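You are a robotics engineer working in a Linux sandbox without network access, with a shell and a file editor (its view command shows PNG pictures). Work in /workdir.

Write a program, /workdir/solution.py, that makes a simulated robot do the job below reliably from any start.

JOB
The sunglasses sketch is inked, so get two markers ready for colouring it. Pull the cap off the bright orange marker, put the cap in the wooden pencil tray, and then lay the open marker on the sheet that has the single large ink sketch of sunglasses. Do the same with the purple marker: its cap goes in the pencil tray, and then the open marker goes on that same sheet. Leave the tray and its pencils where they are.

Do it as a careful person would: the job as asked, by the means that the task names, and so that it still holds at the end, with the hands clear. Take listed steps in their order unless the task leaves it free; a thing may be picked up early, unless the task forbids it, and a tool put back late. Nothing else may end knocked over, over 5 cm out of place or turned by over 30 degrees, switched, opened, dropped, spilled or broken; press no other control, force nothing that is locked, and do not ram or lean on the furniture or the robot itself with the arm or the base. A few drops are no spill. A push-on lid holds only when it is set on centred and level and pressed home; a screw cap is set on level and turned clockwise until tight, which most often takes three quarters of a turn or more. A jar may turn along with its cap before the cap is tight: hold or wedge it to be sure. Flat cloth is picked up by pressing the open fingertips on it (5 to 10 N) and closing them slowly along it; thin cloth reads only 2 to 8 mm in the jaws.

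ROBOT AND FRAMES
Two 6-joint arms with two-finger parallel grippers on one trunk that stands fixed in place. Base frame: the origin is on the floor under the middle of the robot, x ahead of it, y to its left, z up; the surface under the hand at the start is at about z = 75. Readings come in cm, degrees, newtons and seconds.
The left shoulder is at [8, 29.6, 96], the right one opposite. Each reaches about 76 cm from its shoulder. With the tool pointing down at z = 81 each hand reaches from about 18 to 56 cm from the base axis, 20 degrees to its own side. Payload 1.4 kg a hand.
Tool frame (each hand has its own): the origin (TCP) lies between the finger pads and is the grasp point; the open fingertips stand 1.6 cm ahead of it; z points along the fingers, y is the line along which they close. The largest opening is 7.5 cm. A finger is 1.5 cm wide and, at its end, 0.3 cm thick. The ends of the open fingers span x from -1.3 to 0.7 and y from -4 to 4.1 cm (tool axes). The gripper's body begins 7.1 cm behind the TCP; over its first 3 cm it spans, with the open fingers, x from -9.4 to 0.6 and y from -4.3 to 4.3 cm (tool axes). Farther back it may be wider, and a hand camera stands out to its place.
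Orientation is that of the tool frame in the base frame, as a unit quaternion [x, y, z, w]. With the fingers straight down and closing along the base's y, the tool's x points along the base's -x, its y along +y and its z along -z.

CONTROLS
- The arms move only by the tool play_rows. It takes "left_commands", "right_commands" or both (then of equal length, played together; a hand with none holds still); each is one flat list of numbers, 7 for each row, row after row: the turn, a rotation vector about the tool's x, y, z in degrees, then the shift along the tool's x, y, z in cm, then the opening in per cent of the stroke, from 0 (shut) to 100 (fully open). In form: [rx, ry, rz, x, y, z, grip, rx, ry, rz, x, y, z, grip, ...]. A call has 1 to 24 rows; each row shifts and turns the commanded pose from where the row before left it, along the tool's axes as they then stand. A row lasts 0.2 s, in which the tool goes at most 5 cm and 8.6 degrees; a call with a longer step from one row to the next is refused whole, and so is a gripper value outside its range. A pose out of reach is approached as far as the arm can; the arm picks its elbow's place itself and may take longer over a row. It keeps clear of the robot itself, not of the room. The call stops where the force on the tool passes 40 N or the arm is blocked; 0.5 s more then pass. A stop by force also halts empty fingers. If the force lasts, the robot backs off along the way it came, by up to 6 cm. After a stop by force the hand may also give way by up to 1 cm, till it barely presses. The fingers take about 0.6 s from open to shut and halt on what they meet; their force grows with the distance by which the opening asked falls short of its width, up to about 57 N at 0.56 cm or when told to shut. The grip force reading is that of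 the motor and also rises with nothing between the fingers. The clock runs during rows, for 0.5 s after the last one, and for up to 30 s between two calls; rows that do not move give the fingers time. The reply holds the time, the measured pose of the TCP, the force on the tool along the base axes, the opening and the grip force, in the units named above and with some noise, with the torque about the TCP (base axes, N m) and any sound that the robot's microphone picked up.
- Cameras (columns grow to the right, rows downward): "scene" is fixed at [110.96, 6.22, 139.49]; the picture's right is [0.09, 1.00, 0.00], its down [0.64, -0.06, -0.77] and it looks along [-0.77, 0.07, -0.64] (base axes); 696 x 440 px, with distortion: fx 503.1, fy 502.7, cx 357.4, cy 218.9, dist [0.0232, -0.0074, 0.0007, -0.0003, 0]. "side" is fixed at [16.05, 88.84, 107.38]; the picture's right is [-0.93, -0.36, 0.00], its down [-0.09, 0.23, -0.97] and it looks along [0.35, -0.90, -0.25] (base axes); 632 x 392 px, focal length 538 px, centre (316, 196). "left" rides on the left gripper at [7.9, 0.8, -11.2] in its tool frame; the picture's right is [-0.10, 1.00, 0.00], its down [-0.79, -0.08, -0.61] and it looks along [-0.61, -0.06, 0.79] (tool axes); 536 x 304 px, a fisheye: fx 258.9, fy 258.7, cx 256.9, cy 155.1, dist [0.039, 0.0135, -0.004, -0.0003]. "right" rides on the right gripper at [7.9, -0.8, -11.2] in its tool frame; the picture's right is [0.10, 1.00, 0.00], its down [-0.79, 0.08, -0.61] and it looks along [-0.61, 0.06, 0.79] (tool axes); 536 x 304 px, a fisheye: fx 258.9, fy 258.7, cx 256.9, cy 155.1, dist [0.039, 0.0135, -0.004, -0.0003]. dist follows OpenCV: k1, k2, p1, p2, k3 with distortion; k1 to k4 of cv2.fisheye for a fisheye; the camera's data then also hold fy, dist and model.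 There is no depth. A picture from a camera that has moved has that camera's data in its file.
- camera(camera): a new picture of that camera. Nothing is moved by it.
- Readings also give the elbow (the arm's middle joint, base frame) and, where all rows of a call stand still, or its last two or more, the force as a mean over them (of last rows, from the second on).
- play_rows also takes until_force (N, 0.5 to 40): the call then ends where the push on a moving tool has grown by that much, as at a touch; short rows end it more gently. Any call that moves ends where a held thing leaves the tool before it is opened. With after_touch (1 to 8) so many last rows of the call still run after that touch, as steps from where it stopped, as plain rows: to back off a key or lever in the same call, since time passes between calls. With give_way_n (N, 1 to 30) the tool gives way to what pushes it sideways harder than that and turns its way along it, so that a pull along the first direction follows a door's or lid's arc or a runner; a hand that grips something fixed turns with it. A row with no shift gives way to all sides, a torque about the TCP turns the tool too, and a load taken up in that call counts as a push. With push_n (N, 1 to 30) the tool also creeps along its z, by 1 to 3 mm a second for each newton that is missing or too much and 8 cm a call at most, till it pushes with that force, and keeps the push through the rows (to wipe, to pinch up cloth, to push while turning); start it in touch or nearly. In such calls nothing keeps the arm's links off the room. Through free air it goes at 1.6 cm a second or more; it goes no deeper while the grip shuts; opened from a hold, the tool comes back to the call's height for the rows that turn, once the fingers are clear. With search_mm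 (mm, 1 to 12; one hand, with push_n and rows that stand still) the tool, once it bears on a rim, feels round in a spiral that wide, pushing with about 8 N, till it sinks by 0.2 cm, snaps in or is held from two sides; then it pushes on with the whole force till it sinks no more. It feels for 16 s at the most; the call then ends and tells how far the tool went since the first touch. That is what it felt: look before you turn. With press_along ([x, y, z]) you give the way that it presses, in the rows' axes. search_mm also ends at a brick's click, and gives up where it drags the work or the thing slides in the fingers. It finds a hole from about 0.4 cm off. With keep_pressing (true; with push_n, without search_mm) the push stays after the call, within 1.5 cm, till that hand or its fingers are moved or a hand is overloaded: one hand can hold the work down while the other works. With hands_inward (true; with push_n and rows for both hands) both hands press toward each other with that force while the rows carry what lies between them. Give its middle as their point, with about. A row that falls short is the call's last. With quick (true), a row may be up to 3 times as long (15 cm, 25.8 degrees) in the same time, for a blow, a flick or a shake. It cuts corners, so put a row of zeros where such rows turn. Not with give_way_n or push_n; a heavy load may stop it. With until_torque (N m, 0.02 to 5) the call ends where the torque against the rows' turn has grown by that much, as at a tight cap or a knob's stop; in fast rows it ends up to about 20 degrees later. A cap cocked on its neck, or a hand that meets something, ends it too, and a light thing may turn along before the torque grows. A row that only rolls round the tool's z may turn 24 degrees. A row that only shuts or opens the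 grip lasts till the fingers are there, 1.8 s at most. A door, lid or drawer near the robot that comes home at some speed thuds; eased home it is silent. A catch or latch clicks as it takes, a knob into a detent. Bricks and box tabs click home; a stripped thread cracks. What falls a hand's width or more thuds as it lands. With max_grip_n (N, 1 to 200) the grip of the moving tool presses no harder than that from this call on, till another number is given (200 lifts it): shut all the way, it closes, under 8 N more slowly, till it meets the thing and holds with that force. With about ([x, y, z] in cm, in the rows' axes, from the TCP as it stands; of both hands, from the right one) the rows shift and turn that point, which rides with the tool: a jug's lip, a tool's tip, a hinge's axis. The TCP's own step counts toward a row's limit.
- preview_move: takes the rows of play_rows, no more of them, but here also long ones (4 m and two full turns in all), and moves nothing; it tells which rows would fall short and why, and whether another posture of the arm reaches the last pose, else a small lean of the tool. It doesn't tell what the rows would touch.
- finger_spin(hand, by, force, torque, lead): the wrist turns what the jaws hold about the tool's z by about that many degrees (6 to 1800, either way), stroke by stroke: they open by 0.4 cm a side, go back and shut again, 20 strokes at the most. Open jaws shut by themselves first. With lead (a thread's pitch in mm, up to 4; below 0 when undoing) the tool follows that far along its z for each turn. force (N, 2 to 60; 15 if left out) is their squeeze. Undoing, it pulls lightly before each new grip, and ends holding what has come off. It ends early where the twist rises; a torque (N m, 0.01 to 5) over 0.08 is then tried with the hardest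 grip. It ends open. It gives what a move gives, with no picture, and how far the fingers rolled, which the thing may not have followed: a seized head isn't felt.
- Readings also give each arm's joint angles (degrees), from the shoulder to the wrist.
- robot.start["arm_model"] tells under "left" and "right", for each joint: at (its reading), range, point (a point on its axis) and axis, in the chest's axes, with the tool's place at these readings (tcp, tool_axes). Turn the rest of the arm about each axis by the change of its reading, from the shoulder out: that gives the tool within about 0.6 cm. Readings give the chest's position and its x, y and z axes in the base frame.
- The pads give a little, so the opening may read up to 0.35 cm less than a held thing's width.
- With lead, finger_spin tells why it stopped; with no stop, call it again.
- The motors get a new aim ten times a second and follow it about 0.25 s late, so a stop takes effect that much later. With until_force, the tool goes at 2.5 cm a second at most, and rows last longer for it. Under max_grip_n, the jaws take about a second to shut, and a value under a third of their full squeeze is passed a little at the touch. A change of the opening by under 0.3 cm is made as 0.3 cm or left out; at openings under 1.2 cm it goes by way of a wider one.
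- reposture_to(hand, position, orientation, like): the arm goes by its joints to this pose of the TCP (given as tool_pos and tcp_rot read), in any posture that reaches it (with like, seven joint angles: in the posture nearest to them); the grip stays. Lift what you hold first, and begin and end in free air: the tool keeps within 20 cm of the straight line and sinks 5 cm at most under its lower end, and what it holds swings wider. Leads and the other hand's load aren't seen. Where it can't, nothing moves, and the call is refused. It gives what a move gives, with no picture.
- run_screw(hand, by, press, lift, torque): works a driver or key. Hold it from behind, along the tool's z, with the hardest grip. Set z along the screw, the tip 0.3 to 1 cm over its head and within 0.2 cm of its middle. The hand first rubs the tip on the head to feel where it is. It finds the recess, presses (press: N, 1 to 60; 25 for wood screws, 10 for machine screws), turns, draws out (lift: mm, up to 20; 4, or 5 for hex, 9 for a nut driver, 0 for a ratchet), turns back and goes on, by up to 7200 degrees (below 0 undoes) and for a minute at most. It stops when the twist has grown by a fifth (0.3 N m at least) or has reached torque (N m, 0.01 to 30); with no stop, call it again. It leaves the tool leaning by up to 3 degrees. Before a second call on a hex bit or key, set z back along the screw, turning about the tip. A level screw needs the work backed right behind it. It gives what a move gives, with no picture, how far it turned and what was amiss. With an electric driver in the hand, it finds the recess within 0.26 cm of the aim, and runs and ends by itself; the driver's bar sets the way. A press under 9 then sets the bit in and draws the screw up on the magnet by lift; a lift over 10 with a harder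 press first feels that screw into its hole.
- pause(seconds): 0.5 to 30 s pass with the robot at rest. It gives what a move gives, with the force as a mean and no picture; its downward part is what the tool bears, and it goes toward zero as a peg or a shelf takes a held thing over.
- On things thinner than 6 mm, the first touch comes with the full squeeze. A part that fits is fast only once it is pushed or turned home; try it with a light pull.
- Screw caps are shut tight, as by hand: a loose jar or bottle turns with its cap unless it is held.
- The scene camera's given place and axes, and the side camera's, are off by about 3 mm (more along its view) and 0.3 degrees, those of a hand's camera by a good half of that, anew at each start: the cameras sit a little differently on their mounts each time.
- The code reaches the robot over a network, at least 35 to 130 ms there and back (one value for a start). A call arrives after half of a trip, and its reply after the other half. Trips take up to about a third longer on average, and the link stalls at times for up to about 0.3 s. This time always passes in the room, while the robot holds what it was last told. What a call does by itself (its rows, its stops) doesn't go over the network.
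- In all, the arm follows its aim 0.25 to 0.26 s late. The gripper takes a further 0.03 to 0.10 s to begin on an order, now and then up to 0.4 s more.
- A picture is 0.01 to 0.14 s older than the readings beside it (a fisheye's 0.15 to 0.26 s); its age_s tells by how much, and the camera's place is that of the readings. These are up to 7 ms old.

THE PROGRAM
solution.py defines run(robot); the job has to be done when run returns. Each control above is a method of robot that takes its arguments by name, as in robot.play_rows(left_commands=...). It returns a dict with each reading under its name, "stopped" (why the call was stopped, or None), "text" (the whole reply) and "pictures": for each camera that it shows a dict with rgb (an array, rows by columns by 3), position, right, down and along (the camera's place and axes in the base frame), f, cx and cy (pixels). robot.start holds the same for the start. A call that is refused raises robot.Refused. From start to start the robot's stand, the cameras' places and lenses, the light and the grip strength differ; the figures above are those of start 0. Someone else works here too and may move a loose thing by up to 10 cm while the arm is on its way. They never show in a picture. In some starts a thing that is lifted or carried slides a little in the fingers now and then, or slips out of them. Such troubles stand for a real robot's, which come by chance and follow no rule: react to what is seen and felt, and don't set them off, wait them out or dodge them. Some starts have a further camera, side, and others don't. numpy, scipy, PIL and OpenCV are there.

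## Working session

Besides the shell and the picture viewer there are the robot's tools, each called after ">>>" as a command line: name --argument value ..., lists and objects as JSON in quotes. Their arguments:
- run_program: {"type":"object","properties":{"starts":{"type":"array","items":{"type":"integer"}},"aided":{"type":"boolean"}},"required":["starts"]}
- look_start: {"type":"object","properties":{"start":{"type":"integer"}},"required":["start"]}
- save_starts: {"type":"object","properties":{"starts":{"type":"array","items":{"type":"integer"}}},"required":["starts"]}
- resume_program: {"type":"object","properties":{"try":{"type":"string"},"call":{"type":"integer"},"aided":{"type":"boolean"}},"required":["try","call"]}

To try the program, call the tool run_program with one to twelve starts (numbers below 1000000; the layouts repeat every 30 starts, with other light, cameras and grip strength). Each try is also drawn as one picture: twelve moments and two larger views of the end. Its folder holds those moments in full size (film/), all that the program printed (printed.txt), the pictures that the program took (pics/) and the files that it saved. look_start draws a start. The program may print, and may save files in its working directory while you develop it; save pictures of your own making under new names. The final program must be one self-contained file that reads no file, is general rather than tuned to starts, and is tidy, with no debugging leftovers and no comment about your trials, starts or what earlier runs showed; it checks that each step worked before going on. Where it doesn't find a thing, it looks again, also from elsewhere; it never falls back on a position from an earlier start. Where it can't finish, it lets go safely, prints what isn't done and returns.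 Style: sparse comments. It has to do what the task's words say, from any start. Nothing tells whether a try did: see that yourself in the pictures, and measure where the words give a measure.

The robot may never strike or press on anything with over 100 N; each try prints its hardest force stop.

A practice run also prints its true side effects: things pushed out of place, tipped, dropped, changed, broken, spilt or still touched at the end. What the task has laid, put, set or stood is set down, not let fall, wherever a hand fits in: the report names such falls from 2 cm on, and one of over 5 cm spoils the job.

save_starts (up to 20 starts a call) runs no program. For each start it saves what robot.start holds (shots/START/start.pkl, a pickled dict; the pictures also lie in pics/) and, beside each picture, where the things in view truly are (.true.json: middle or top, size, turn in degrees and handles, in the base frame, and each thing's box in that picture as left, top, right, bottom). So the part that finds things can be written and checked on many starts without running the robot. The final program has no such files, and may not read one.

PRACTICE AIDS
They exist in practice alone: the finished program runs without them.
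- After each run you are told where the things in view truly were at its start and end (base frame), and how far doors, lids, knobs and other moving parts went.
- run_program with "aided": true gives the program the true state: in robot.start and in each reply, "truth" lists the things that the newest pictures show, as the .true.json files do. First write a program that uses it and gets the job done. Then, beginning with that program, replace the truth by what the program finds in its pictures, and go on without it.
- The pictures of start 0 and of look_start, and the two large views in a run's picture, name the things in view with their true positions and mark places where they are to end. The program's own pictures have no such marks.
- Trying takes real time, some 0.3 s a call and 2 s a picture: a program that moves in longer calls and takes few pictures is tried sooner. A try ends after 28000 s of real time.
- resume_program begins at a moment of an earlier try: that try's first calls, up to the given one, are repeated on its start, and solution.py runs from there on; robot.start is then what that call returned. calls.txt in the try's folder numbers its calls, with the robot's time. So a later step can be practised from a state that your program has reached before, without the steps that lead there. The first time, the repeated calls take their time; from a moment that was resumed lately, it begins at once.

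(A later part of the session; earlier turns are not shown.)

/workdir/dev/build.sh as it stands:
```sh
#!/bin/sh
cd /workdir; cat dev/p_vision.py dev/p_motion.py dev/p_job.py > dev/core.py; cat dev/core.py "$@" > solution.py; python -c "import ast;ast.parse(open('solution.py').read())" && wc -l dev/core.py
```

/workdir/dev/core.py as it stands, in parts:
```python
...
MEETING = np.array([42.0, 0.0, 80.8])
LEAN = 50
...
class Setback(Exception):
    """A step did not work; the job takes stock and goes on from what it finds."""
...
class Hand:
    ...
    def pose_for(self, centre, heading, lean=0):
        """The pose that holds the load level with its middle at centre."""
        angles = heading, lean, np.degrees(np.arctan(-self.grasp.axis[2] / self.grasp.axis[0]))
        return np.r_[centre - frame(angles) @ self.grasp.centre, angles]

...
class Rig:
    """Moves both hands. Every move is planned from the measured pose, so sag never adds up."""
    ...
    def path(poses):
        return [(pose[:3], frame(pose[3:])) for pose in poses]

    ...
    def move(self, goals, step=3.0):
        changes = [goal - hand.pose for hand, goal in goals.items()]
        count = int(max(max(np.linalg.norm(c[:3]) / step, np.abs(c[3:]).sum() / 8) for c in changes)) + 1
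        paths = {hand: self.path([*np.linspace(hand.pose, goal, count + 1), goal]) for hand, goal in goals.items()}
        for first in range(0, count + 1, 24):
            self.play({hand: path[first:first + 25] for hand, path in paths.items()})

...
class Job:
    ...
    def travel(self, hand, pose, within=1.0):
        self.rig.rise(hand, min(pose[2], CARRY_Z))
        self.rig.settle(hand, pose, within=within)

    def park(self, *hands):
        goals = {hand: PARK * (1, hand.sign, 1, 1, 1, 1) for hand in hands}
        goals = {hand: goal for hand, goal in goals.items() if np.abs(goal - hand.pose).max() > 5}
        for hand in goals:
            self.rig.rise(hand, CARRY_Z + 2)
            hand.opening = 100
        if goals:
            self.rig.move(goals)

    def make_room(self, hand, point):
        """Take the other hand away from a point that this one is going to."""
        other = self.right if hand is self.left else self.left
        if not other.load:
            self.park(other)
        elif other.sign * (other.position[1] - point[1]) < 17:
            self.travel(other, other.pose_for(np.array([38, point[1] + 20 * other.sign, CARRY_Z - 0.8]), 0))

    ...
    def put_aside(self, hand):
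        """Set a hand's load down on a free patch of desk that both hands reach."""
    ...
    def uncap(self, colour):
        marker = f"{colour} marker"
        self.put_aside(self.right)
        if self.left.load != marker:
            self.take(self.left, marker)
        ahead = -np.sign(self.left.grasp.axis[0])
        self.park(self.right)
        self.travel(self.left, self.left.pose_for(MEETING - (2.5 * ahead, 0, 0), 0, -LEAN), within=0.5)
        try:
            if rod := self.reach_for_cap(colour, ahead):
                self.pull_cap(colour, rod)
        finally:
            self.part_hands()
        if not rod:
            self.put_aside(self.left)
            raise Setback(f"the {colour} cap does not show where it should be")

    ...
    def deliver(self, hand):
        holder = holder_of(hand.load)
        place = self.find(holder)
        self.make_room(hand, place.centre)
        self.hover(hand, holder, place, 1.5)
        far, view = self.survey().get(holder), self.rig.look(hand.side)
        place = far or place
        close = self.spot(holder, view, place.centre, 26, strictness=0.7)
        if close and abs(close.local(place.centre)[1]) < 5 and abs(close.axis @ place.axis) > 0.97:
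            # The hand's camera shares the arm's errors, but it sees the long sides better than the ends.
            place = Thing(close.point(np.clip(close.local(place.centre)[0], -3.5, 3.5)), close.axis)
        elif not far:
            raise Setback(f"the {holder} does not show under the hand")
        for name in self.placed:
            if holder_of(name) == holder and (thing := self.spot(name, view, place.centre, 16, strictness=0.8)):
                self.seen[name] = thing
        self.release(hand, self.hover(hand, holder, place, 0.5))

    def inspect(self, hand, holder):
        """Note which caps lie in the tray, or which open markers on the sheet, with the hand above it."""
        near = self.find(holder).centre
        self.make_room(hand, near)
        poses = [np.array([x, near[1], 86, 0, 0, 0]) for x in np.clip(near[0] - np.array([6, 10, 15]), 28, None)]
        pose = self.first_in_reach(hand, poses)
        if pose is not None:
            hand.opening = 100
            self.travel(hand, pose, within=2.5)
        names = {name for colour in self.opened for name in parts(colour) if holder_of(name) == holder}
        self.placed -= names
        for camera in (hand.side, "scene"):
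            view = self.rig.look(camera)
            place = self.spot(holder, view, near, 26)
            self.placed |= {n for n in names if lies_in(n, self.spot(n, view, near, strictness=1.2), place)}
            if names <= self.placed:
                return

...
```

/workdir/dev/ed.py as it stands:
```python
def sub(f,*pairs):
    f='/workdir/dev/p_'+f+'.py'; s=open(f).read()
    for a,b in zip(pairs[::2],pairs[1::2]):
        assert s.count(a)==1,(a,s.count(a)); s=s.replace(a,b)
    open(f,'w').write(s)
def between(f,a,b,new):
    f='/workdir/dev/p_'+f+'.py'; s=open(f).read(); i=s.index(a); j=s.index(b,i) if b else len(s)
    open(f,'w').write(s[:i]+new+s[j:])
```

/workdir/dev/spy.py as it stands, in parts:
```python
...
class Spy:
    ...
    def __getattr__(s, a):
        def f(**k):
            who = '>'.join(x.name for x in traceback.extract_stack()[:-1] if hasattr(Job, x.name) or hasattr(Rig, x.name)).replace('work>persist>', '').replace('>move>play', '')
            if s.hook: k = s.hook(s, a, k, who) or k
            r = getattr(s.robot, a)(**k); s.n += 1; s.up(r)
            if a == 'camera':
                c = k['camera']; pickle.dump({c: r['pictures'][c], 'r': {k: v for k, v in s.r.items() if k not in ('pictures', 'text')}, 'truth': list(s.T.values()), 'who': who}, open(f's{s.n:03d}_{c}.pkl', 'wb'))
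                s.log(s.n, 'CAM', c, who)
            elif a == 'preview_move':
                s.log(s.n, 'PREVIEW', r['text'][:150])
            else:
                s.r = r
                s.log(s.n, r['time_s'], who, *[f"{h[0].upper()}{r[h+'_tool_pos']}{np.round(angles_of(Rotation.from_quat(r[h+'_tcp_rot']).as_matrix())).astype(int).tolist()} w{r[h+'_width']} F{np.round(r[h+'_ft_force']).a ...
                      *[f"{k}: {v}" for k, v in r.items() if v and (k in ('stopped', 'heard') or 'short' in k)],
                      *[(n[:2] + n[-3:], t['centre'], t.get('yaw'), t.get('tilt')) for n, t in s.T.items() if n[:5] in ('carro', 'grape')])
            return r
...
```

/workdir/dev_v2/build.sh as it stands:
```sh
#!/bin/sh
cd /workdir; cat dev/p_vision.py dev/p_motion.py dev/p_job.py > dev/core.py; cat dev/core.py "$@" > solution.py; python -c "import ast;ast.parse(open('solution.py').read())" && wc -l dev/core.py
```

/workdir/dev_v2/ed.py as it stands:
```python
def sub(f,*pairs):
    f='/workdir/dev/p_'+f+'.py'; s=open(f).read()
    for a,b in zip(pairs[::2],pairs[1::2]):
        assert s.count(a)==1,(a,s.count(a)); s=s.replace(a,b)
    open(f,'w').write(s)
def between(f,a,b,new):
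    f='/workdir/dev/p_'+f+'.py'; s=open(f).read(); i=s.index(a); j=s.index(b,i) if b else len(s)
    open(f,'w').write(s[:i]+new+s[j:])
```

```bash
cd /workdir && n=$(grep -B1 "SETBACK the left" runs/018_start34/trace.txt | head -1 | cut -d' ' -f1); python dev/ev.py 018_start34 $((n-9)) $((n+6)) | cut -c1-170; grep -E "^$n " runs/018_start34/trace.txt | cut -c1-330; python - <<'E'
import glob,re,numpy as np
np.set_printoptions(precision=2,suppress=True,linewidth=170)
for k,th in (('tray',.33),('sheet',.48)):
    A=[];W=[]
    for f in sorted(glob.glob('runs/01[2-9]*/trace.txt')):
        ref=None
        for l in open(f):
            if 'CAM' in l: cam=l.split()
            elif l.strip().startswith(k) and cam[2]=='scene':
                v=np.array([float(x) for x in re.findall(r'-?\d+\.?\d*',l)]); ref=v if ref is None else ref
                A.append([*(v-ref)[:2],v[-1]]); W.append(f[5:-10]+':'+cam[0]+cam[3][-28:-12])
    A=np.array(A); e=np.hypot(A[:,0],A[:,1]); ok=A[:,2]>th
    print(k,len(A),'unseen',(~ok).sum(),'err',np.percentile(e[ok],[50,95,99,100]))
    for i in np.where(ok&(e>2))[0][:6]: print('  ',W[i],A[i])
E
```

```text
368 work>take>close_on>grip L[39.8,-3.1,79.3][-114,0,0] w3.9 F[-4,4,0] grker[39.1,-4.9,75.8]-22/90 grcap[36.7,-10.8,75.8]-22/90
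373 work>take>close_on>lower L[39.6,-3.5,76.7][-115,0,0] w3.9 F[-4,3,3]
374 work>take>close_on>grip L[39.6,-3.5,76.7][-116,0,0] w1.4 F[-3,4,2] grcap[36.3,-10.6,75.8]-26/90
376 work>take>close_on>rise L[39.7,-3.6,81.0][-116,0,0] w1.4 F[2,1,-2] grker[39.1,-4.9,80.0]-26/90 grcap[36.4,-10.6,80.0]-26/90
377 work>travel L[39.3,-3.1,82.4][-89,-10,2] w1.4 F[-3,2,0] grker[39.3,-4.9,81.6]2/89 grcap[39.4,-11.2,81.7]2/89
SETBACK the left hand fell short
380 work>travel L[37.4,0.6,81.2][1,-50,0] w1.4 F[2,0,-2] grker[39.3,0.2,80.5]90/91 grcap[45.7,0.2,80.4]90/91
381 work>reach_for_cap R[45.1,-6.4,86.6][0,50,0] w5.6 F[-4,-1,0]
382 CAM right | capped_end purple [39.5 0.3 81.1 ] 0.7 0.82 | fit_rod [39. -0.0 81.5] 3.0 -0.0 score 1.0
383 work>reach_for_cap R[45.4,-2.5,84.2][2,51,1] w5.6 F[-3,-1,2]
377 392.4 work>uncap>travel>settle L[39.3, -3.13, 82.44][-89, -10, 2] w1.44 F[-3, 2, 0] ('caker', [41.5, 27.5, 75.8], 116.0, 90) ('grker', [39.3, -4.9, 81.6], 2.0, 89) ('grcap', [39.4, -11.2, 81.7], 2.0, 89) ('cacap', [39.3, -17.2, 76.1], 2.0, 91)
tray 490 unseen 14 err [0.06 0.24 2.22 2.87]
   012_start14:39w>find>sightings [2.44 0.06 0.46]
   012_start14:42stow [2.19 0.06 0.4 ]
   013_start23:136t>find>sightings [2.87 0.   0.34]
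   013_start23:140r>find>sightings [ 2.81 -0.12  0.34]
   013_start26:138t>find>sightings [2.56 0.   0.47]
   018_start32:324put_away>deliver [2.29 0.   0.41]
sheet 487 unseen 0 err [0.15 0.89 1.32 1.68]
```

```bash
cd /workdir && grep -E "^(376|377|378|379|380) " runs/018_start34/trace.txt | cut -c1-120; sed -n '377,380p' runs/018_start34/calls.txt | cut -c1-400; grep -h "short" runs/01[3-8]*/trace.txt | grep -v -e PREVIEW -e SETBACK | cut -c1-300 | head -3; grep -h -o "(row [0-9]*: [^;]*;" runs/01[3-8]*/trace.txt | sed 's/row [0-9]*//' | sort | uniq -c
```

```text
376 390.6 work>uncap>take>close_on>rise>settle L[39.77, -3.62, 81.08][-116, 0, 0] w1.44 F[2, 1, -2] ('caker', [41.5, 27.
377 392.4 work>uncap>travel>settle L[39.3, -3.13, 82.44][-89, -10, 2] w1.44 F[-3, 2, 0] ('caker', [41.5, 27.5, 75.8], 11
378 393.3 work>uncap>travel>settle L[38.91, -2.61, 82.1][-84, -12, 1] w1.44 F[-10, 8, 1] ('caker', [41.5, 27.5, 75.8], 1
379 397.3 work>uncap>travel>settle L[37.35, 0.75, 80.43][2, -49, -1] w1.44 F[6, -3, -4] ('caker', [41.5, 27.5, 75.8], 11
380 398.2 work>uncap>travel>settle L[37.41, 0.66, 81.27][1, -50, 0] w1.44 F[2, 0, -2] ('caker', [41.5, 27.5, 75.8], 116.
377 392.4 s play_rows
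378 393.3 s play_rows
379 397.3 s play_rows
380 398.2 s play_rows
      9 (: joint 4 at its end (1 is at the shoulder);
      2 (: the arm can't take that pose from this posture;
```

```bash
cd /workdir && cat > dev/x_res.py <<'E'


def run(robot):
    rig = Rig(robot); h = rig.left; h.opening = 0
    play = robot.play_rows
    class R:
        Refused = robot.Refused
        def play_rows(s, **k):
            r = play(**k); print(len(k['left_commands']) // 7, {a: v for a, v in r.items() if not a.startswith(('right', 'chest', 'pictures', 'text', 'truth'))}, r['text'][:500]); return r
    rig.robot = R()
    rig.move({h: np.array([37.4, 0.6, 81.3, 0, -50, 0])})
E
dev/build.sh dev/x_res.py
```

```text
905 dev/core.py
```

>>> resume_program --try "018_start34" --call 376 --aided true

```text
start 34: the program ran to its end; ended at 392 s after 1 calls; force stops 0; side effects: marker violet is still touched; picture: runs/019_start34/film.png
truly, at the start (base frame, cm): carrot orange marker middle [46.5, 6.0, 75.8], turned -90.0 degrees; pencil tray top [43.0, -18.0, 75.4], turned -90.0 degrees; sunglasses sketch middle [43.0, 25.0, 75.0], its own corners [[25.6, 28.2, 75.0], [35.5, 9.0, 75.0], [60.4, 21.8, 75.0], [50.5, 41.0, 75.0]], 100% lying open; grape purple marker middle [32.5, -3.0, 75.8], turned -90.0 degrees; grape purple marker cap middle [26.1, -3.0, 75.8], turned -90.0 degrees; green HB pencil middle [43.1, -15.9, 75.7], turned 90.0 degrees; red 2B pencil middle [42.9, -18.0, 75.7], turned 90.0 degrees; pencil tray middle [43.0, -18.0, 75.8], turned -90.0 degrees; white 2H pencil middle [42.7, -20.1, 75.7], turned 90.0 degrees; carrot orange marker cap middle [52.9, 6.0, 75.8], turned -90.0 degrees; blank sheet middle [63.4, 48.2, 75.0],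 its own corners [[60.4, 65.6, 75.0], [45.8, 49.7, 75.0], [66.3, 30.8, 75.0], [81.0, 46.7, 75.0]], 100% lying open; black felt pen cap middle [63.6, -31.2, 75.7], turned -120.0 degrees
truly, at the end (base frame, cm): carrot orange marker middle [41.5, 27.5, 75.8], turned 116.0 degrees; pencil tray top [43.0, -18.0, 75.4], turned -90.0 degrees; sunglasses sketch middle [43.1, 25.0, 75.0], its own corners [[25.8, 28.6, 75.0], [35.3, 9.2, 75.0], [60.4, 21.5, 75.0], [50.9, 40.9, 75.0]], 100% lying open; grape purple marker middle [39.1, -4.7, 80.9], turned 1.0 degrees; grape purple marker cap middle [39.2, -11.1, 81.0], turned 1.0 degrees; green HB pencil middle [43.1, -15.8, 75.7], turned 90.0 degrees; carrot orange marker cap middle [39.3, -17.2, 76.1], turned 2.0 degrees; pencil tray middle [43.0, -18.0, 75.8], turned -90.0 degrees; red 2B pencil middle [42.9, -18.2, 75.7], turned 91.0 degrees; white 2H pencil middle [42.7, -20.1, 75.7], turned 90.0 degrees; eraser middle [58.0, -46.0, 75.6], turned -20.0 degrees; black felt pen cap middle [63.6, -31.2, 75.7], turned -120.0 degrees; caliper slide middle [57.7, -56.7, 75.3], slid to 0.0 (shut 0.0, open 15.0); black felt pen middle [78.1, 3.4, 75.5], turned -49.0 degrees; ruler roller middle [75.5, -20.8, 75.9], turned to 0.1 degrees (shut 0.0, open 360.0); rolling ruler middle [77.3, -19.8, 76.0], turned -61.0 degrees
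truly, parts that move: caliper slide slides from 0 (shut) to 150 (open) mm: 0 at the start, 0 to 0 on the way, 0 at the end; ruler roller turns from 0 (shut) to 360 (open) degrees: 0.1 at the start, 0.1 to 0.1 on the way, 0.1 at the end
22 {'stopped': None, 'time_s': 392.4, 'left_tool_pos': [39.12, -3.02, 81.86], 'left_tcp_rot': [0.698, 0.711, -0.071, -0.053], 'left_ft_force': [0.0, 0.1, -1.2], 'left_moment': [0.02, -0.08, -0.05], 'left_width': 1.44, 'left_grasp_force': 51.1, 'left_joint angles': [45.7, 73.1, 0.0, 26.0, 86.8, 81.7, -43.6], 'left_elbow': [24.97, 10.5, 103.7], 'left hand out of reach, approached as far as the arm can': 'row 6 (row 6: joint 4 at its end (1 is at the shoulder); short by 0.1 cm and 6.0 degrees)', "left joints allow a turn about the tool's z of": [70.0, 0.0]} time_s: 392.4
left_tool_pos: [39.12, -3.02, 81.86]
left_tcp_rot: [0.698, 0.711, -0.071, -0.053]
left_ft_force: [0.0, 0.1, -1.2]
left_moment: [0.02, -0.08, -0.05]
left_width: 1.44
left_grasp_force: 51.1
left_joint angles: [45.7, 73.1, 0.0, 26.0, 86.8, 81.7, -43.6]
left_elbow: [24.97, 10.5, 103.7]
left hand out of reach, approached as far as the arm can: row 6 (row 6: joint 4 at its end (1 is at the shoulder); short by 0.1 cm and 6.0 degrees)
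right_tool_pos: [30.22, -36.22, 92.15]
right_tcp_rot: [
```

```bash
cd /workdir && python - <<'E'
import sys; sys.path.insert(0,'dev')
from ed import *
sub('job','''        self.travel(self.left, self.left.pose_for(MEETING - (2.5 * ahead, 0, 0), 0, -LEAN), within=0.5)
''','''        for lean, within in ((0, 2), (-LEAN, 0.5)):
            self.travel(self.left, self.left.pose_for(MEETING - (2.5 * ahead, 0, 0), 0, lean), within)
''',
'''            hand.opening = 100
            self.travel(hand, pose, within=2.5)''','''            self.travel(hand, pose, within=2.5)''',
'''        other = self.right if hand is self.left else self.left
        for thing in filter''','''        other = self.right if hand is self.left else self.left
        self.put_aside(hand)
        for thing in filter''',
'''        place = far or place
''','''        if far and np.linalg.norm(far.centre - place.centre) > 3.5:
            raise Setback(f"the {holder} has moved")
        place = far or place
''')
E
sed -i "s/or 'short' in k)/or 'reach' in k)/" dev/spy.py; dev/build.sh dev/spy.py
```

```text
908 dev/core.py
```

>>> save_starts --starts '[200,201,202,203,204,205,206,207,208,209,210,211,212,213,214,215,216,217,218,219]'

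```text
shots/200: start.pkl, pics/000_scene.true.json, pics/000_right.true.json, pics/000_left.true.json, pics/000_side.true.json
shots/201: start.pkl, pics/000_scene.true.json, pics/000_right.true.json, pics/000_left.true.json, pics/000_side.true.json
shots/202: start.pkl, pics/000_scene.true.json, pics/000_right.true.json, pics/000_left.true.json, pics/000_side.true.json
shots/203: start.pkl, pics/000_scene.true.json, pics/000_right.true.json, pics/000_left.true.json, pics/000_side.true.json
shots/204: start.pkl, pics/000_scene.true.json, pics/000_right.true.json, pics/000_left.true.json, pics/000_side.true.json
shots/205: start.pkl, pics/000_scene.true.json, pics/000_right.true.json, pics/000_left.true.json, pics/000_side.true.json
shots/206: start.pkl, pics/000_scene.true.json, pics/000_right.true.json, pics/000_left.true.json, pics/000_side.true.json
shots/207: start.pkl, pics/000_scene.true.json, pics/000_right.true.json, pics/000_left.true.json, pics/000_side.true.json
shots/208: start.pkl, pics/000_scene.true.json, pics/000_right.true.json, pics/000_left.true.json, pics/000_side.true.json
shots/209: start.pkl, pics/000_scene.true.json, pics/000_right.true.json, pics/000_left.true.json, pics/000_side.true.json
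shots/210: start.pkl, pics/000_scene.true.json, pics/000_right.true.json, pics/000_left.true.json, pics/000_side.true.json
shots/211: start.pkl, pics/000_scene.true.json, pics/000_right.true.json, pics/000_left.true.json, pics/000_side.true.json
shots/212: start.pkl, pics/000_scene.true.json, pics/000_right.true.json, pics/000_left.true.json, pics/000_side.true.json
shots/213: start.pkl, pics/000_scene.true.json, pics/000_right.true.json, pics/000_left.true.json, pics/000_side.true.json
shots/214: start.pkl, pics/000_scene.true.json, pics/000_right.true.json, pics/000_left.true.json, pics/000_side.true.json
shots/215: start.pkl, pics/000_scene.true.json, pics/000_right.true.json, pics/000_left.true.json, pics/000_side.true.json
shots/216: start.pkl, pics/000_scene.true.json, pics/000_right.true.json, pics/000_left.true.json, pics/000_side.true.json
shots/217: start.pkl, pics/000_scene.true.json, pics/000_right.true.json, pics/000_left.true.json, pics/000_side.true.json
shots/218: start.pkl, pics/000_scene.true.json, pics/000_right.true.json, pics/000_left.true.json, pics/000_side.true.json
shots/219: start.pkl, pics/000_scene.true.json, pics/000_right.true.json, pics/000_left.true.json, pics/000_side.true.json
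```

>>> save_starts --starts '[220,221,222,223,224,225,226,227,228,229,230,231,232,233,234,235,236,237,238,239]'

```text
shots/220: start.pkl, pics/000_scene.true.json, pics/000_right.true.json, pics/000_left.true.json, pics/000_side.true.json
shots/221: start.pkl, pics/000_scene.true.json, pics/000_right.true.json, pics/000_left.true.json, pics/000_side.true.json
shots/222: start.pkl, pics/000_scene.true.json, pics/000_right.true.json, pics/000_left.true.json, pics/000_side.true.json
shots/223: start.pkl, pics/000_scene.true.json, pics/000_right.true.json, pics/000_left.true.json, pics/000_side.true.json
shots/224: start.pkl, pics/000_scene.true.json, pics/000_right.true.json, pics/000_left.true.json, pics/000_side.true.json
shots/225: start.pkl, pics/000_scene.true.json, pics/000_right.true.json, pics/000_left.true.json, pics/000_side.true.json
shots/226: start.pkl, pics/000_scene.true.json, pics/000_right.true.json, pics/000_left.true.json, pics/000_side.true.json
shots/227: start.pkl, pics/000_scene.true.json, pics/000_right.true.json, pics/000_left.true.json, pics/000_side.true.json
shots/228: start.pkl, pics/000_scene.true.json, pics/000_right.true.json, pics/000_left.true.json, pics/000_side.true.json
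shots/229: start.pkl, pics/000_scene.true.json, pics/000_right.true.json, pics/000_left.true.json, pics/000_side.true.json
shots/230: start.pkl, pics/000_scene.true.json, pics/000_right.true.json, pics/000_left.true.json, pics/000_side.true.json
shots/231: start.pkl, pics/000_scene.true.json, pics/000_right.true.json, pics/000_left.true.json, pics/000_side.true.json
shots/232: start.pkl, pics/000_scene.true.json, pics/000_right.true.json, pics/000_left.true.json, pics/000_side.true.json
shots/233: start.pkl, pics/000_scene.true.json, pics/000_right.true.json, pics/000_left.true.json, pics/000_side.true.json
shots/234: start.pkl, pics/000_scene.true.json, pics/000_right.true.json, pics/000_left.true.json, pics/000_side.true.json
shots/235: start.pkl, pics/000_scene.true.json, pics/000_right.true.json, pics/000_left.true.json, pics/000_side.true.json
shots/236: start.pkl, pics/000_scene.true.json, pics/000_right.true.json, pics/000_left.true.json, pics/000_side.true.json
shots/237: start.pkl, pics/000_scene.true.json, pics/000_right.true.json, pics/000_left.true.json, pics/000_side.true.json
shots/238: start.pkl, pics/000_scene.true.json, pics/000_right.true.json, pics/000_left.true.json, pics/000_side.true.json
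shots/239: start.pkl, pics/000_scene.true.json, pics/000_right.true.json, pics/000_left.true.json, pics/000_side.true.json
```

```bash
cd /workdir && ls && ls dev && cat dev/build.sh && wc -l dev/p_*.py && cat dev/p_vision.py
```

```text
dev
dev_v2
pics
runs
shots
solution.py
start0
view
__pycache__
an.py
build.sh
core.py
ed.py
ev.py
exp1.py
exp2.py
inj_drop.py
inj_gauge.py
inj_scatter.py
inj_torture.py
mot.py
p_job.py
p_motion.py
p_vision.py
sheet.py
spy.py
t1.py
t10.py
t11.py
t12.py
t13.py
t14.py
t15.py
t16.py
t17.py
t2.py
t3.py
t4.py
t5.py
t6.py
t7.py
t8.py
t9.py
tr.sh
util.py
x_res.py
#!/bin/sh
cd /workdir; cat dev/p_vision.py dev/p_motion.py dev/p_job.py > dev/core.py; cat dev/core.py "$@" > solution.py; python -c "import ast;ast.parse(open('solution.py').read())" && wc -l dev/core.py
  396 dev/p_job.py
  187 dev/p_motion.py
  325 dev/p_vision.py
  908 total
"""Uncap the orange and the purple marker: caps into the pencil tray, markers onto the sketch.

The left hand holds the barrel and the right hand pulls the cap. Lengths are in cm, angles in degrees.
"""
from copy import deepcopy
from dataclasses import dataclass

import cv2
import numpy as np
from scipy.spatial.transform import Rotation

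UP = np.array([0.0, 0.0, 1.0])
DESK_Z = 75.0
DESK_MIDDLE, DESK_HALF = np.array([43.0, 8.0, DESK_Z]), (26.0, 58.0)

# A marker along its axis, from the middle of the open marker toward the nib.
TAIL, BAND, SHOULDER, CAP_END = -7.5, (-3.9, -2.4), 4.45, 8.35
CAP_MIDDLE = (SHOULDER + CAP_END) / 2
RADIUS = 0.76
PROFILE = ((TAIL, BAND[0], SHOULDER, CAP_END), (0.67, RADIUS, RADIUS, 0.62))
TRAY_HALF, PENCIL_PITCH = (10.0, 3.75), 2.1
SHEET_HALF = (13.7, 10.6)
FINGERTIP = 1.6
GRIP_WIDTH = (1.0, 1.7)
GRIPPER_BODY = ((-9.4, 0.7), (-5.2, 5.2), (-7.0, -10.0))

# Height of the plane on which a kind of thing is matched, its half size, and the least score that counts.
KINDS = {"marker": (RADIUS, (8.0, RADIUS), 0.62), "cap": (RADIUS, (2.0, RADIUS), 0.5),
         "tray": (1.5, TRAY_HALF, 0.33), "sheet": (0.0, SHEET_HALF, 0.48)}

DOWN = np.diag([-1.0, 1.0, -1.0])
JOINT_STIFFNESS = np.array([80, 80, 80, 80, 10, 10, 10])
PARK = np.array([30.0, 36.0, 92.0, 0.0, 0.0, 0.0])
LOOKOUTS = ((28, 8), (32, 28), (42, 12))
MEETING = np.array([42.0, 0.0, 80.8])
LEAN = 50
CARRY_Z = 80.8
CAP_DEPTH = 0.45
TRAY_RELEASE_Z = 77.8
SHEET_GAP = 0.65
COLOURS = ("orange", "purple")
ATTEMPTS = 8


def unit(v):
    return v / (np.linalg.norm(v, axis=-1, keepdims=True) + 1e-9)


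def grid(*axes):
    return np.stack(np.meshgrid(*axes, indexing="ij"), -1).reshape(-1, len(axes))


def ramp(value, low, high):
    return np.clip((value - low) / (high - low), 0, 1)


def share(value, unseen=0.35):
    """Mean evidence over the last axis; hidden samples count as doubtful."""
    return np.where(np.isnan(value), unseen, value).mean(-1)


@dataclass
class Thing:
    centre: np.ndarray
    axis: np.ndarray
    score: float = 1.0

    @property
    def heading(self):
        return np.degrees(np.arctan2(self.axis[1], self.axis[0]))

    def point(self, along, across=0.0):
        return self.centre + along * self.axis + across * np.cross(UP, self.axis)

    def local(self, points):
        return (points - self.centre) @ np.array([self.axis, np.cross(UP, self.axis)]).T

    def gap(self, points, half):
        """How far points lie outside the thing's outline; negative inside."""
        return (np.abs(self.local(points)) - half).max(-1)


class View:
    """A picture scaled so that the desk's wood has a red value of 1; what is hidden reads NaN."""

    def __init__(self, picture):
        self.camera = picture
        self.eye = np.asarray(picture["position"], float)
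        self.axes = np.array([picture[k] for k in ("right", "down", "along")], float)
        rgb = np.asarray(picture["rgb"], np.float32) + 4
        r, g, b = np.moveaxis(rgb, -1, 0)
        wood = (r > 1.35 * g) & (g > 1.35 * b) & (r > 60)
        self.rgb = rgb / np.float32(np.median(r[wood] if wood.any() else r))

    def project(self, points):
        x, y, z = np.moveaxis((points - self.eye) @ self.axes.T, -1, 0)
        cam = self.camera
        k = cam.get("dist", np.zeros(5))
        if cam.get("model") == "fisheye":
            r = np.hypot(x, y) + 1e-9
            t = np.arctan2(r, z)
            gain = t * np.polyval([k[3], k[2], k[1], k[0], 1], np.minimum(t * t, 3)) / r
            u, v = x * gain, y * gain
        else:
            x, y = x / np.maximum(z, 1e-3), y / np.maximum(z, 1e-3)
            r2 = np.minimum(x * x + y * y, 2)
            gain = np.polyval([k[4], k[1], k[0], 1], r2) + 2 * (k[2] * y + k[3] * x)
            u, v = x * gain + k[3] * r2, y * gain + k[2] * r2
        return np.stack([cam["f"] * u + cam["cx"], cam.get("fy", cam["f"]) * v + cam["cy"]], -1)

    def sample(self, pixels):
        return cv2.remap(self.rgb, np.clip(pixels, -9, 9999).astype(np.float32), None,
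                         cv2.INTER_LINEAR, borderValue=(np.nan,) * 3)

    def hide(self, corners):
        outline = self.project(np.array(corners)).clip(-9999, 9999).astype(np.int32)
        cv2.fillConvexPoly(self.rgb, cv2.convexHull(outline), (np.nan,) * 3)

    def hide_gripper(self, position, axes, opening):
        levels = (((-1.3, 0.7), 0.4, FINGERTIP), ((-9.4, 0.7), 3.0, -6.1))
        parts = [[(x, side * (opening / 2 + y), z) for xs, thick, z in levels for x in xs for y in (0, thick)]
                 for side in (-1, 1)]
        parts.append(grid(*GRIPPER_BODY))
        for corners in parts:
            self.hide(position + np.array(corners) @ axes.T)


class Plan:
    """A view redrawn to scale on a plane, where flat models are matched by place and heading."""

    SCALE = 5

    def __init__(self, view, origin, half, axes=((1, 0, 0), (0, 1, 0))):
        self.origin, self.half, self.axes = origin, np.array(half, float), np.array(axes, float)
        size = (2 * self.half * self.SCALE).astype(int)
        fine = grid(*[(np.arange(2 * n) + 0.5) / (2 * self.SCALE) for n in size]) - self.half
        rgb = view.sample(view.project(origin + fine @ self.axes).reshape(*(2 * size), 2))
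        self.r, self.g, self.b = cv2.split(cv2.resize(rgb, None, fx=0.5, fy=0.5, interpolation=cv2.INTER_AREA))

    def blur(self, layer, width):
        return cv2.blur(np.nan_to_num(layer), (int(width * self.SCALE) | 1,) * 2)

    def peaks(self, layer, width):
        kernel = np.ones((int(width * self.SCALE) | 1,) * 2, np.uint8)
        return cv2.morphologyEx(np.nan_to_num(layer), cv2.MORPH_TOPHAT, kernel)

    def seeds(self, layer, stride, count):
        cells = layer[::stride, ::stride]
        best = np.unravel_index(np.argsort(-cells, axis=None)[:count], cells.shape)
        return (np.stack(best, -1) * stride + 0.5) / self.SCALE - self.half

    def match(self, model, seeds, headings, step, slide=2):
        poses = np.c_[np.repeat(seeds, len(headings), 0), np.tile(np.radians(headings), len(seeds))]

        def at(layer, along, across=0.0):
            a, b = (np.ravel(v) for v in np.broadcast_arrays(along, across))
            cos, sin = np.cos(poses[:, 2:]), np.sin(poses[:, 2:])
            i = (poses[:, :1] + a * cos - b * sin + self.half[0]) * self.SCALE
            j = (poses[:, 1:2] + a * sin + b * cos + self.half[1]) * self.SCALE
            return cv2.remap(layer, np.float32(j - 0.5), np.float32(i - 0.5), cv2.INTER_LINEAR, borderValue=np.nan)

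        nudges = grid(*[(-1, 0, 1)] * 3) * (step, step, np.radians(2.5))
        best = poses[np.argsort(-model(at))[:24]]
        ahead = np.c_[np.cos(best[:, 2]), np.sin(best[:, 2]), np.zeros(len(best))]
        poses = np.vstack([best + shift * ahead for shift in np.arange(-slide, slide, 0.25)])
        for shrink in (1, 1, 0.5, 0.5, 0.25):
            poses = (poses[np.argsort(-model(at))[:12], None] + nudges * shrink).reshape(-1, 3)
        scores = model(at)
        x, y, turn = poses[np.argmax(scores)]
        return Thing(self.origin + (x, y) @ self.axes, (np.cos(turn), np.sin(turn)) @ self.axes, scores.max())

    def tint(self, colour):
        return (self.r - self.g) / 0.3 if colour == "orange" else np.maximum(self.b - self.g, 0) / 0.3

    def hue(self, colour):
        if colour == "orange":
            return ramp(self.g / self.b, 1.2, 1.45) * ramp(self.r / self.g, 1.35, 1.55)
        return ramp(self.b / self.g, 1.2, 1.5) * ramp(self.r / self.g, 1.05, 1.25)

    def marker(self, colour):
        tint, hue, pale = self.tint(colour), self.hue(colour), np.log(np.minimum(self.g, self.b))
        barrel = np.array([-6.7, -5.8, -4.8, -1.4, -0.5, 0.4, 1.3, 2.2])
        band = np.mean(BAND)

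        def model(at):
            inside = (at(tint, barrel, -0.35) + at(tint, barrel, 0.35)) / 2
            beside = np.fmax(at(tint, barrel, -1.4), at(tint, barrel, 1.4))
            ring = at(pale, band + np.array([-0.4, 0.4])) - np.fmax(at(pale, band - 1.5), at(pale, band + 1.5))
            ends = at(tint, [TAIL + 0.8, SHOULDER - 1.8]) - at(tint, [TAIL - 1.0, SHOULDER + 2.9])
            return share(np.tanh(1.5 * (inside - beside))).clip(0) * (0.4 + 0.6 * share(at(hue, barrel), 1)) * (
                0.3 + 0.5 * share(np.tanh(2 * ring)) + 0.2 * share(np.tanh(2 * ends)))

        return self.match(model, self.seeds(self.blur(hue * self.peaks(tint, 3), 1), 2, 220), range(0, 360, 6), 0.3)

    def capped_end(self, colour):
        tint, hue, light = self.tint(colour), self.hue(colour), np.log(np.maximum(self.r, self.b))
        vivid = ramp(self.r / self.g, 1.3, 1.55) if colour == "orange" else ramp(self.b / self.g, 1.1, 1.3)
        barrel, cap = np.array([0.4, 1.1, 1.8, 2.5]), np.array([5.0, 5.9, 6.8, 7.7])

        def model(at):
            beside = np.fmax(at(tint, barrel, -1.3), at(tint, barrel, 1.3))
            body = share(np.tanh((at(tint, barrel, -0.45) + at(tint, barrel, 0.45)) / 2 - beside))
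            sides = [share(np.tanh(2 * (at(light, cap, 1.1 * k) - at(light, cap, 0.4 * k)))) for k in (-1, 1)]
            ends = [share(np.tanh(2 * (at(light, s + d, [-0.3, 0, 0.3]) - at(light, s - d, [-0.3, 0, 0.3]))))
                    for s, d in ((SHOULDER, -0.35), (SHOULDER, -0.9), (CAP_END, 0.8))]
            return np.sqrt(body.clip(0) * share(at(hue, barrel))) * share(at(vivid, cap), 0.6) * np.mean(sides + ends, 0)

        seeds = grid(np.arange(-3.6, 3.7, 0.4) - CAP_MIDDLE, np.arange(-5.2, 5.3, 0.4))
        return self.match(model, seeds, range(-30, 31, 3), 0.2)

    def cap(self, colour):
        magenta = np.log(self.r * self.b / self.g ** 2)
        if colour == "orange":
            hue = (ramp(self.r / self.g, 1.35, 1.6) * ramp(magenta, -0.1, 0.08) * ramp(magenta, 0.55, 0.4)
                   * ramp(self.r, 1.25, 1.05))
        else:
            hue = ramp(self.b / self.g, 1.1, 1.35) * ramp(self.r / self.b, 1.3, 1.1) * ramp(self.b, 0.95, 0.7)
        depth = magenta - np.log(self.g) + 0.5 * hue
        along, across = np.array([-1.45, -0.5, 0.5, 1.45]), np.array([-0.35, 0.35])

        def model(at):
            sides = [at(depth, along, 0.4 * k) - at(depth, along, 1.2 * k) for k in (-1, 1)]
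            ends = [at(depth, 1.5 * k, across) - at(depth, 2.8 * k, across) for k in (-1, 1)]
            outline = np.sort([share(np.tanh(step)) for step in sides + ends], axis=0).clip(0)
            return share(at(hue, along[:, None], across)) * ([0.35, 0.25, 0.2, 0.2] @ outline)

        seeds = self.seeds(self.blur(hue * self.peaks(depth, 3), 1.2), 2, 300)
        return self.match(model, seeds, range(0, 180, 10), 0.2)

    def tray(self):
        red, light = np.log(self.r / self.g), np.log(self.g)
        dull = ramp(red, 0.55, 0.38) * ramp(self.g / self.b, 1.05, 1.2) * ramp(self.r, 1.35, 1.05)
        along, across = np.linspace(-8.5, 8.5, 10), np.linspace(-2.8, 2.8, 6)
        length, width = np.array(TRAY_HALF) - 0.22

        def rim(at, a, b, da, db):
            inner, top, outer = (at(light, a + k * da, b + k * db) for k in (-0.5, 0, 0.5))
            border = np.abs(top - outer) + np.abs(at(red, a, b) - at(red, a + 0.5 * da, b + 0.5 * db))
            return share(np.tanh(5 * (top - inner)) * np.tanh(6 * border) * ramp(at(red, a, b), 0.55, 0.4), 0.25)

        def model(at):
            floor = share(at(dull, along[:, None], [-2.9, -1.1, 1.1, 2.9]), 0.6)
            sides = sum(rim(at, along, k * width, 0, k) for k in (-1, 1))
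            ends = sum(rim(at, k * length, across, k, 0) for k in (-1, 1))
            pencil = np.fmax.reduce([at(red, 0.8 * along, b) for b in (-0.9, -0.45, 0, 0.45, 0.9)])
            others = np.fmin.reduce([at(red, 0.8 * along, b) for b in (-2.5, -2, 2, 2.5)])
            return floor * (0.22 * sides + 0.13 * ends + 0.3 * share(np.tanh(2.5 * (pencil - others))))

        stripe = self.peaks(red, 1.6) * self.blur(dull, 5)
        return self.match(model, self.seeds(self.blur(stripe, 3), 2, 500), range(0, 180, 4), 0.25, slide=8)

    def sheet(self):
        paper = ramp(self.r / self.b, 1.6, 1.35) * ramp(self.g, 0.6, 0.8)
        ink = ramp(self.peaks(-np.log(self.r), 1.2), 0.2, 0.4) * ramp(self.blur(paper, 3), 0.55, 0.7)
        inked = ramp(self.blur(ink * (self.r < 1.5 * self.b), 3), 0.01, 0.06) + 0 * paper
        length, width = SHEET_HALF
        steps = np.linspace(-0.85, 0.85, 7)

        def border(at, layer, margin):
            return np.c_[at(layer, steps[:, None] * length, [-width - margin, width + margin]),
                         at(layer, [[-length - margin], [length + margin]], steps * width)]

        def model(at):
            edge = sum(share(border(at, paper, -m) - border(at, paper, m)) for m in (0.5, 1.5)) / 2
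            filled = share(at(paper, steps[::2, None] * length, steps[::2] * width), 0.7)
            drawn = ramp(share(at(inked, np.linspace(-7, 7, 5)[:, None], [-2.5, 0, 2.5]), 0.1), 0.1, 0.4)
            clean = 1 - share(border(at, inked, -2.0), 0.1)
            return filled * drawn * clean * (0.4 + 0.6 * edge)

        seeds = self.seeds(self.blur(inked, 9) * self.blur(paper, 18), 7, 220)
        return self.match(model, seeds, range(0, 180, 8), 0.7)


def rod_outline(eye, centre, axis, first, last):
    """Points on a marker's outline and colour borders between two stations, with their outward directions."""
    stations = np.arange(first + 0.5, last - 0.4, 0.3)
    rings = np.array([s for s in (TAIL, *BAND, SHOULDER, CAP_END) if first <= s <= last])
    side = unit(np.cross(axis, centre - eye))
    front = np.cross(axis, side)
    points, normals = [], []
    for sign in (-1, 1):
        points += [centre + s * axis + sign * np.interp(s, *PROFILE) * side for s in stations]
        normals += [sign * side] * len(stations)
    for s in rings:
        outward = axis * np.sign(s)
        face_shows = s in (TAIL, CAP_END) and (eye - centre - s * axis) @ outward > 0
        for turn in np.linspace(-0.6, 0.6, 5):
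            spoke = np.cos(turn) * (-front if face_shows else front) + np.sin(turn) * side
            points.append(centre + s * axis + np.interp(s, *PROFILE) * spoke)
            normals.append(outward)
    return np.array(points), np.array(normals)


def fit_rod(view, rod, first, last):
    """Refine a marker's pose in space on its edges; its apparent size gives the distance."""
    pivot = (first + last) / 2
    side = unit(np.cross(rod.axis, rod.centre - view.eye))
    tilts = np.array([side, np.cross(rod.axis, side)])
    doubt = np.array([1.2, 1.2, 1.2, 0.1, 0.05])

    def pose(x):
        axis = unit(rod.axis + x[3:] @ tilts)
        return rod.point(pivot) + x[:3] - pivot * axis, axis

    def pixels(x, shift=0.0):
        points, normals = rod_outline(view.eye, *pose(x), first, last)
        return view.project(points + shift * normals)

    x = np.zeros(5)
    offsets = np.arange(-10, 10.1, 0.25)
    for window in (6, 6, 5, 4, 4, 3, 2, 1.5):
        edge = pixels(x)
        normal = unit(pixels(x, 0.05) - edge)
        line = edge[:, None] + offsets[:, None] * normal[:, None]
        colours = np.mean([view.sample(line + k * (normal[:, None, ::-1] * (1, -1))) for k in (-2, -1, 0, 1, 2)], 0)
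        change = 1.4 * (np.sqrt(colours[:, 8:]) - np.sqrt(colours[:, :-8]))
        strength = np.linalg.norm(change - 0.6 * change.mean(-1, keepdims=True), axis=-1)
        seen = np.isfinite(strength[:, np.abs(offsets[4:-4]) < 3]).all(1)
        strength = np.nan_to_num(strength)
        best = np.argmax(strength * np.exp(-0.5 * (offsets[4:-4] / (1.5 * window)) ** 2), 1)
        miss, sharp = offsets[4:-4][best], ramp(strength[np.arange(len(best)), best], 0.02, 0.12)
        weight = seen * sharp / (1 + (2 * miss / window) ** 2)
        slope = np.stack([((pixels(x + d) - edge) * normal).sum(1) / 0.01 for d in 0.01 * np.eye(5)], 1)
        x = x + np.linalg.solve(slope.T * weight @ slope + np.diag(doubt ** -2), slope.T * weight @ miss - x / doubt ** 2)
    return Thing(*pose(x), (seen * sharp * (np.abs(miss) < 1.3)).sum() / max(seen.sum(), 30))
```

```bash
cd /workdir && cat dev/p_motion.py
```

```text
class Setback(Exception):
    """A step did not work; the job takes stock and goes on from what it finds."""


def frame(angles):
    """Tool axes for a heading, a lean to the left and a lean forward; zeros point the fingers down."""
    return Rotation.from_euler("ZXY", np.multiply(angles, (1, 1, -1)), degrees=True).as_matrix() @ DOWN


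def angles_of(axes):
    return Rotation.from_matrix(axes @ DOWN).as_euler("ZXY", degrees=True) * (1, 1, -1)


def wrap(angle):
    return (angle + 180) % 360 - 180


def at_height(pose, z):
    return np.r_[pose[:2], z, pose[3:]]


class Hand:
    """One arm's latest readings and what it holds. A pose is x, y, z and the angles of frame()."""

    def __init__(self, side, start):
        self.side, self.sign = side, 1 if side == "left" else -1
        self.model, self.chest = start["arm_model"][side], np.array(start["chest position"], float)
        self.opening = 100
        self.load = None
        self.grasp = None
        self.read(start)

    def read(self, reply):
        self.position = np.array(reply[f"{self.side}_tool_pos"], float)
        self.axes = Rotation.from_quat(reply[f"{self.side}_tcp_rot"]).as_matrix()
        self.pose = np.r_[self.position, angles_of(self.axes)]
        self.width = reply[f"{self.side}_width"]
        self.joints = np.array(reply[f"{self.side}_joint angles"], float)

    def hold(self, name, thing):
        """Note where the load sits in the tool's axes; the closing fingers have centred it."""
        centred = self.axes * (1, 0, 1)
        self.load, self.grasp = name, Thing((thing.centre - self.position) @ centred, unit(thing.axis @ centred))

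    def held(self):
        return Thing(self.position + self.axes @ self.grasp.centre, self.axes @ self.grasp.axis)

    def pose_for(self, centre, heading, lean=0):
        """The pose that holds the load level with its middle at centre."""
        angles = heading, lean, np.degrees(np.arctan(-self.grasp.axis[2] / self.grasp.axis[0]))
        return np.r_[centre - frame(angles) @ self.grasp.centre, angles]

    def bearing(self, point):
        x, y = point[:2] - self.model["point"][0][:2]
        return np.degrees(np.arctan2(y, x))

    def headings(self, thing):
        """The tool headings along a thing that the wrist can turn to, the handier one first."""
        bearing = self.bearing(thing.centre)
        both = sorted((thing.heading, wrap(thing.heading + 180)), key=lambda h: abs(h - bearing / 2))
        return [h for h in both if abs(h - bearing) < 108]

    def kinematics(self, joints):
        """Tool position, tool axes and the position's change with each joint."""
        turn, shift, points, axes = np.eye(3), self.chest, [], []
        for point, axis, angle in zip(self.model["point"], self.model["axis"], joints - self.model["at"]):
            points.append(turn @ point + shift)
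            axes.append(turn @ axis)
            turn = turn @ Rotation.from_rotvec(angle * np.array(axis), degrees=True).as_matrix()
            shift = points[-1] - turn @ point
        position = turn @ self.model["tcp"] + shift
        return position, turn @ np.transpose(self.model["tool_axes"]), np.cross(axes, position - points)


class Rig:
    """Moves both hands. Every move is planned from the measured pose, so sag never adds up."""

    def __init__(self, robot):
        self.robot = robot
        self.left, self.right = self.hands = [Hand(side, robot.start) for side in ("left", "right")]
        self.sounds = ""

    @staticmethod
    def commands(paths):
        def rows(hand, path):
            for (p0, a0), (p1, a1) in zip(path, path[1:]):
                yield from (*Rotation.from_matrix(a0.T @ a1).as_rotvec(degrees=True), *(p1 - p0) @ a0, hand.opening)

        return {f"{hand.side}_commands": [float(v) for v in rows(hand, path)] for hand, path in paths.items()}

    @staticmethod
    def path(poses):
        return [(pose[:3], frame(pose[3:])) for pose in poses]

    def play(self, paths):
        try:
            reply = self.robot.play_rows(**self.commands(paths))
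        except self.robot.Refused as refusal:
            raise Setback(f"a move was refused: {refusal}") from refusal
        self.sounds += str(reply.get("heard", ""))
        trouble = reply["stopped"]
        for hand in self.hands:
            hand.read(reply)
            if hand.load and hand.width < 0.8:
                trouble, hand.load = f"the {hand.load} slipped out of the fingers", None
        if trouble:
            raise Setback(trouble)

    def reaches(self, hand, *poses):
        stops = [hand.pose, *poses]
        way = np.vstack([hand.pose] + [np.linspace(a, b, 7)[1:] for a, b in zip(stops, poses)])
        try:
            return "short" not in self.robot.preview_move(**self.commands({hand: self.path(way)}))["text"]
        except self.robot.Refused:
            return False

    def move(self, goals, step=3.0):
        changes = [goal - hand.pose for hand, goal in goals.items()]
        count = int(max(max(np.linalg.norm(c[:3]) / step, np.abs(c[3:]).sum() / 8) for c in changes)) + 1
        paths = {hand: self.path([*np.linspace(hand.pose, goal, count + 1), goal]) for hand, goal in goals.items()}
        for first in range(0, count + 1, 24):
            self.play({hand: path[first:first + 25] for hand, path in paths.items()})

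    def settle(self, hand, goal, step=3.0, within=0.2):
        for _ in range(4):
            if np.linalg.norm((goal - hand.pose) * (1, 1, 1, 0.05, 0.05, 0.05)) < within:
                return
            self.move({hand: goal}, step)
            if np.linalg.norm(goal[:3] - hand.position) > 4:
                raise Setback(f"the {hand.side} hand fell short")

    def grip(self, hand, opening):
        if hand.opening != opening:
            hand.opening, hand.load = opening, None
            self.play({hand: self.path([hand.pose] * 2)})

    def rise(self, hand, z):
        if hand.position[2] < z - 1:
            self.settle(hand, at_height(hand.pose, z), step=1.5, within=1.0)

    def lower(self, hand, goal, feel=0.0, relief=0.0):
        """Ease down to the goal, or up to feel below it. A stall is a touch, from which the hand backs off by relief."""
        self.move({hand: at_height(goal, goal[2] + 0.7)}, step=0.8)
        floor, heights, sent = goal[2] - feel, [hand.position[2]], 0.0
        while heights[-1] > floor + 0.12:
            drop = np.clip(heights[-1] - floor, 0.2, 0.35)
            self.move({hand: at_height((goal + hand.pose) / 2, heights[-1] - drop)})
            heights.append(hand.position[2])
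            sent += drop
            if len(heights) > 2 and heights[-3] - heights[-1] < 0.18:
                self.move({hand: at_height(hand.pose, 2 * heights[-1] + sent - heights[0] + relief)})
                return

    def look(self, camera):
        view = View(self.robot.camera(camera=camera)["pictures"][camera])
        for hand in self.hands:
            if camera in (hand.side, "scene"):
                view.hide_gripper(hand.position, hand.axes, hand.width)
        return view

    def pull_apart(self, direction):
        """Bend both soft arms so that they pull with a growing force along one line, till the hands part."""
        joints = {hand: hand.joints for hand in self.hands}
        apart = (self.right.position - self.left.position) @ direction

        def bent(hand, force):
            torques = hand.kinematics(joints[hand])[2] @ (-hand.sign * force * direction) / 100
            return hand.kinematics(joints[hand] + np.degrees(torques / JOINT_STIFFNESS))[:2]

        def aims(force):
            # The hands spring to their aims when the cap gives, so both rise till those are clear of the desk.
            poses = [bent(hand, force) for hand in self.hands]
            lowest = min((position + grid(*GRIPPER_BODY) @ axes.T)[:, 2].min() for position, axes in poses)
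            return [(position + np.clip(CARRY_Z - lowest, 0, force / 3) * UP, axes) for position, axes in poses]

        def load(forces):
            self.play(dict(zip(self.hands, zip(*map(aims, forces)))))

        forces = [0, *np.arange(4, 32, 1.5)]
        for pair in zip(forces, forces[1:]):
            load(np.linspace(*pair, 3))
            if (self.right.position - self.left.position) @ direction > apart + (5 if "pop" in self.sounds else 9):
                return
        load(forces[::-1])
        raise Setback("the cap did not come off")
```

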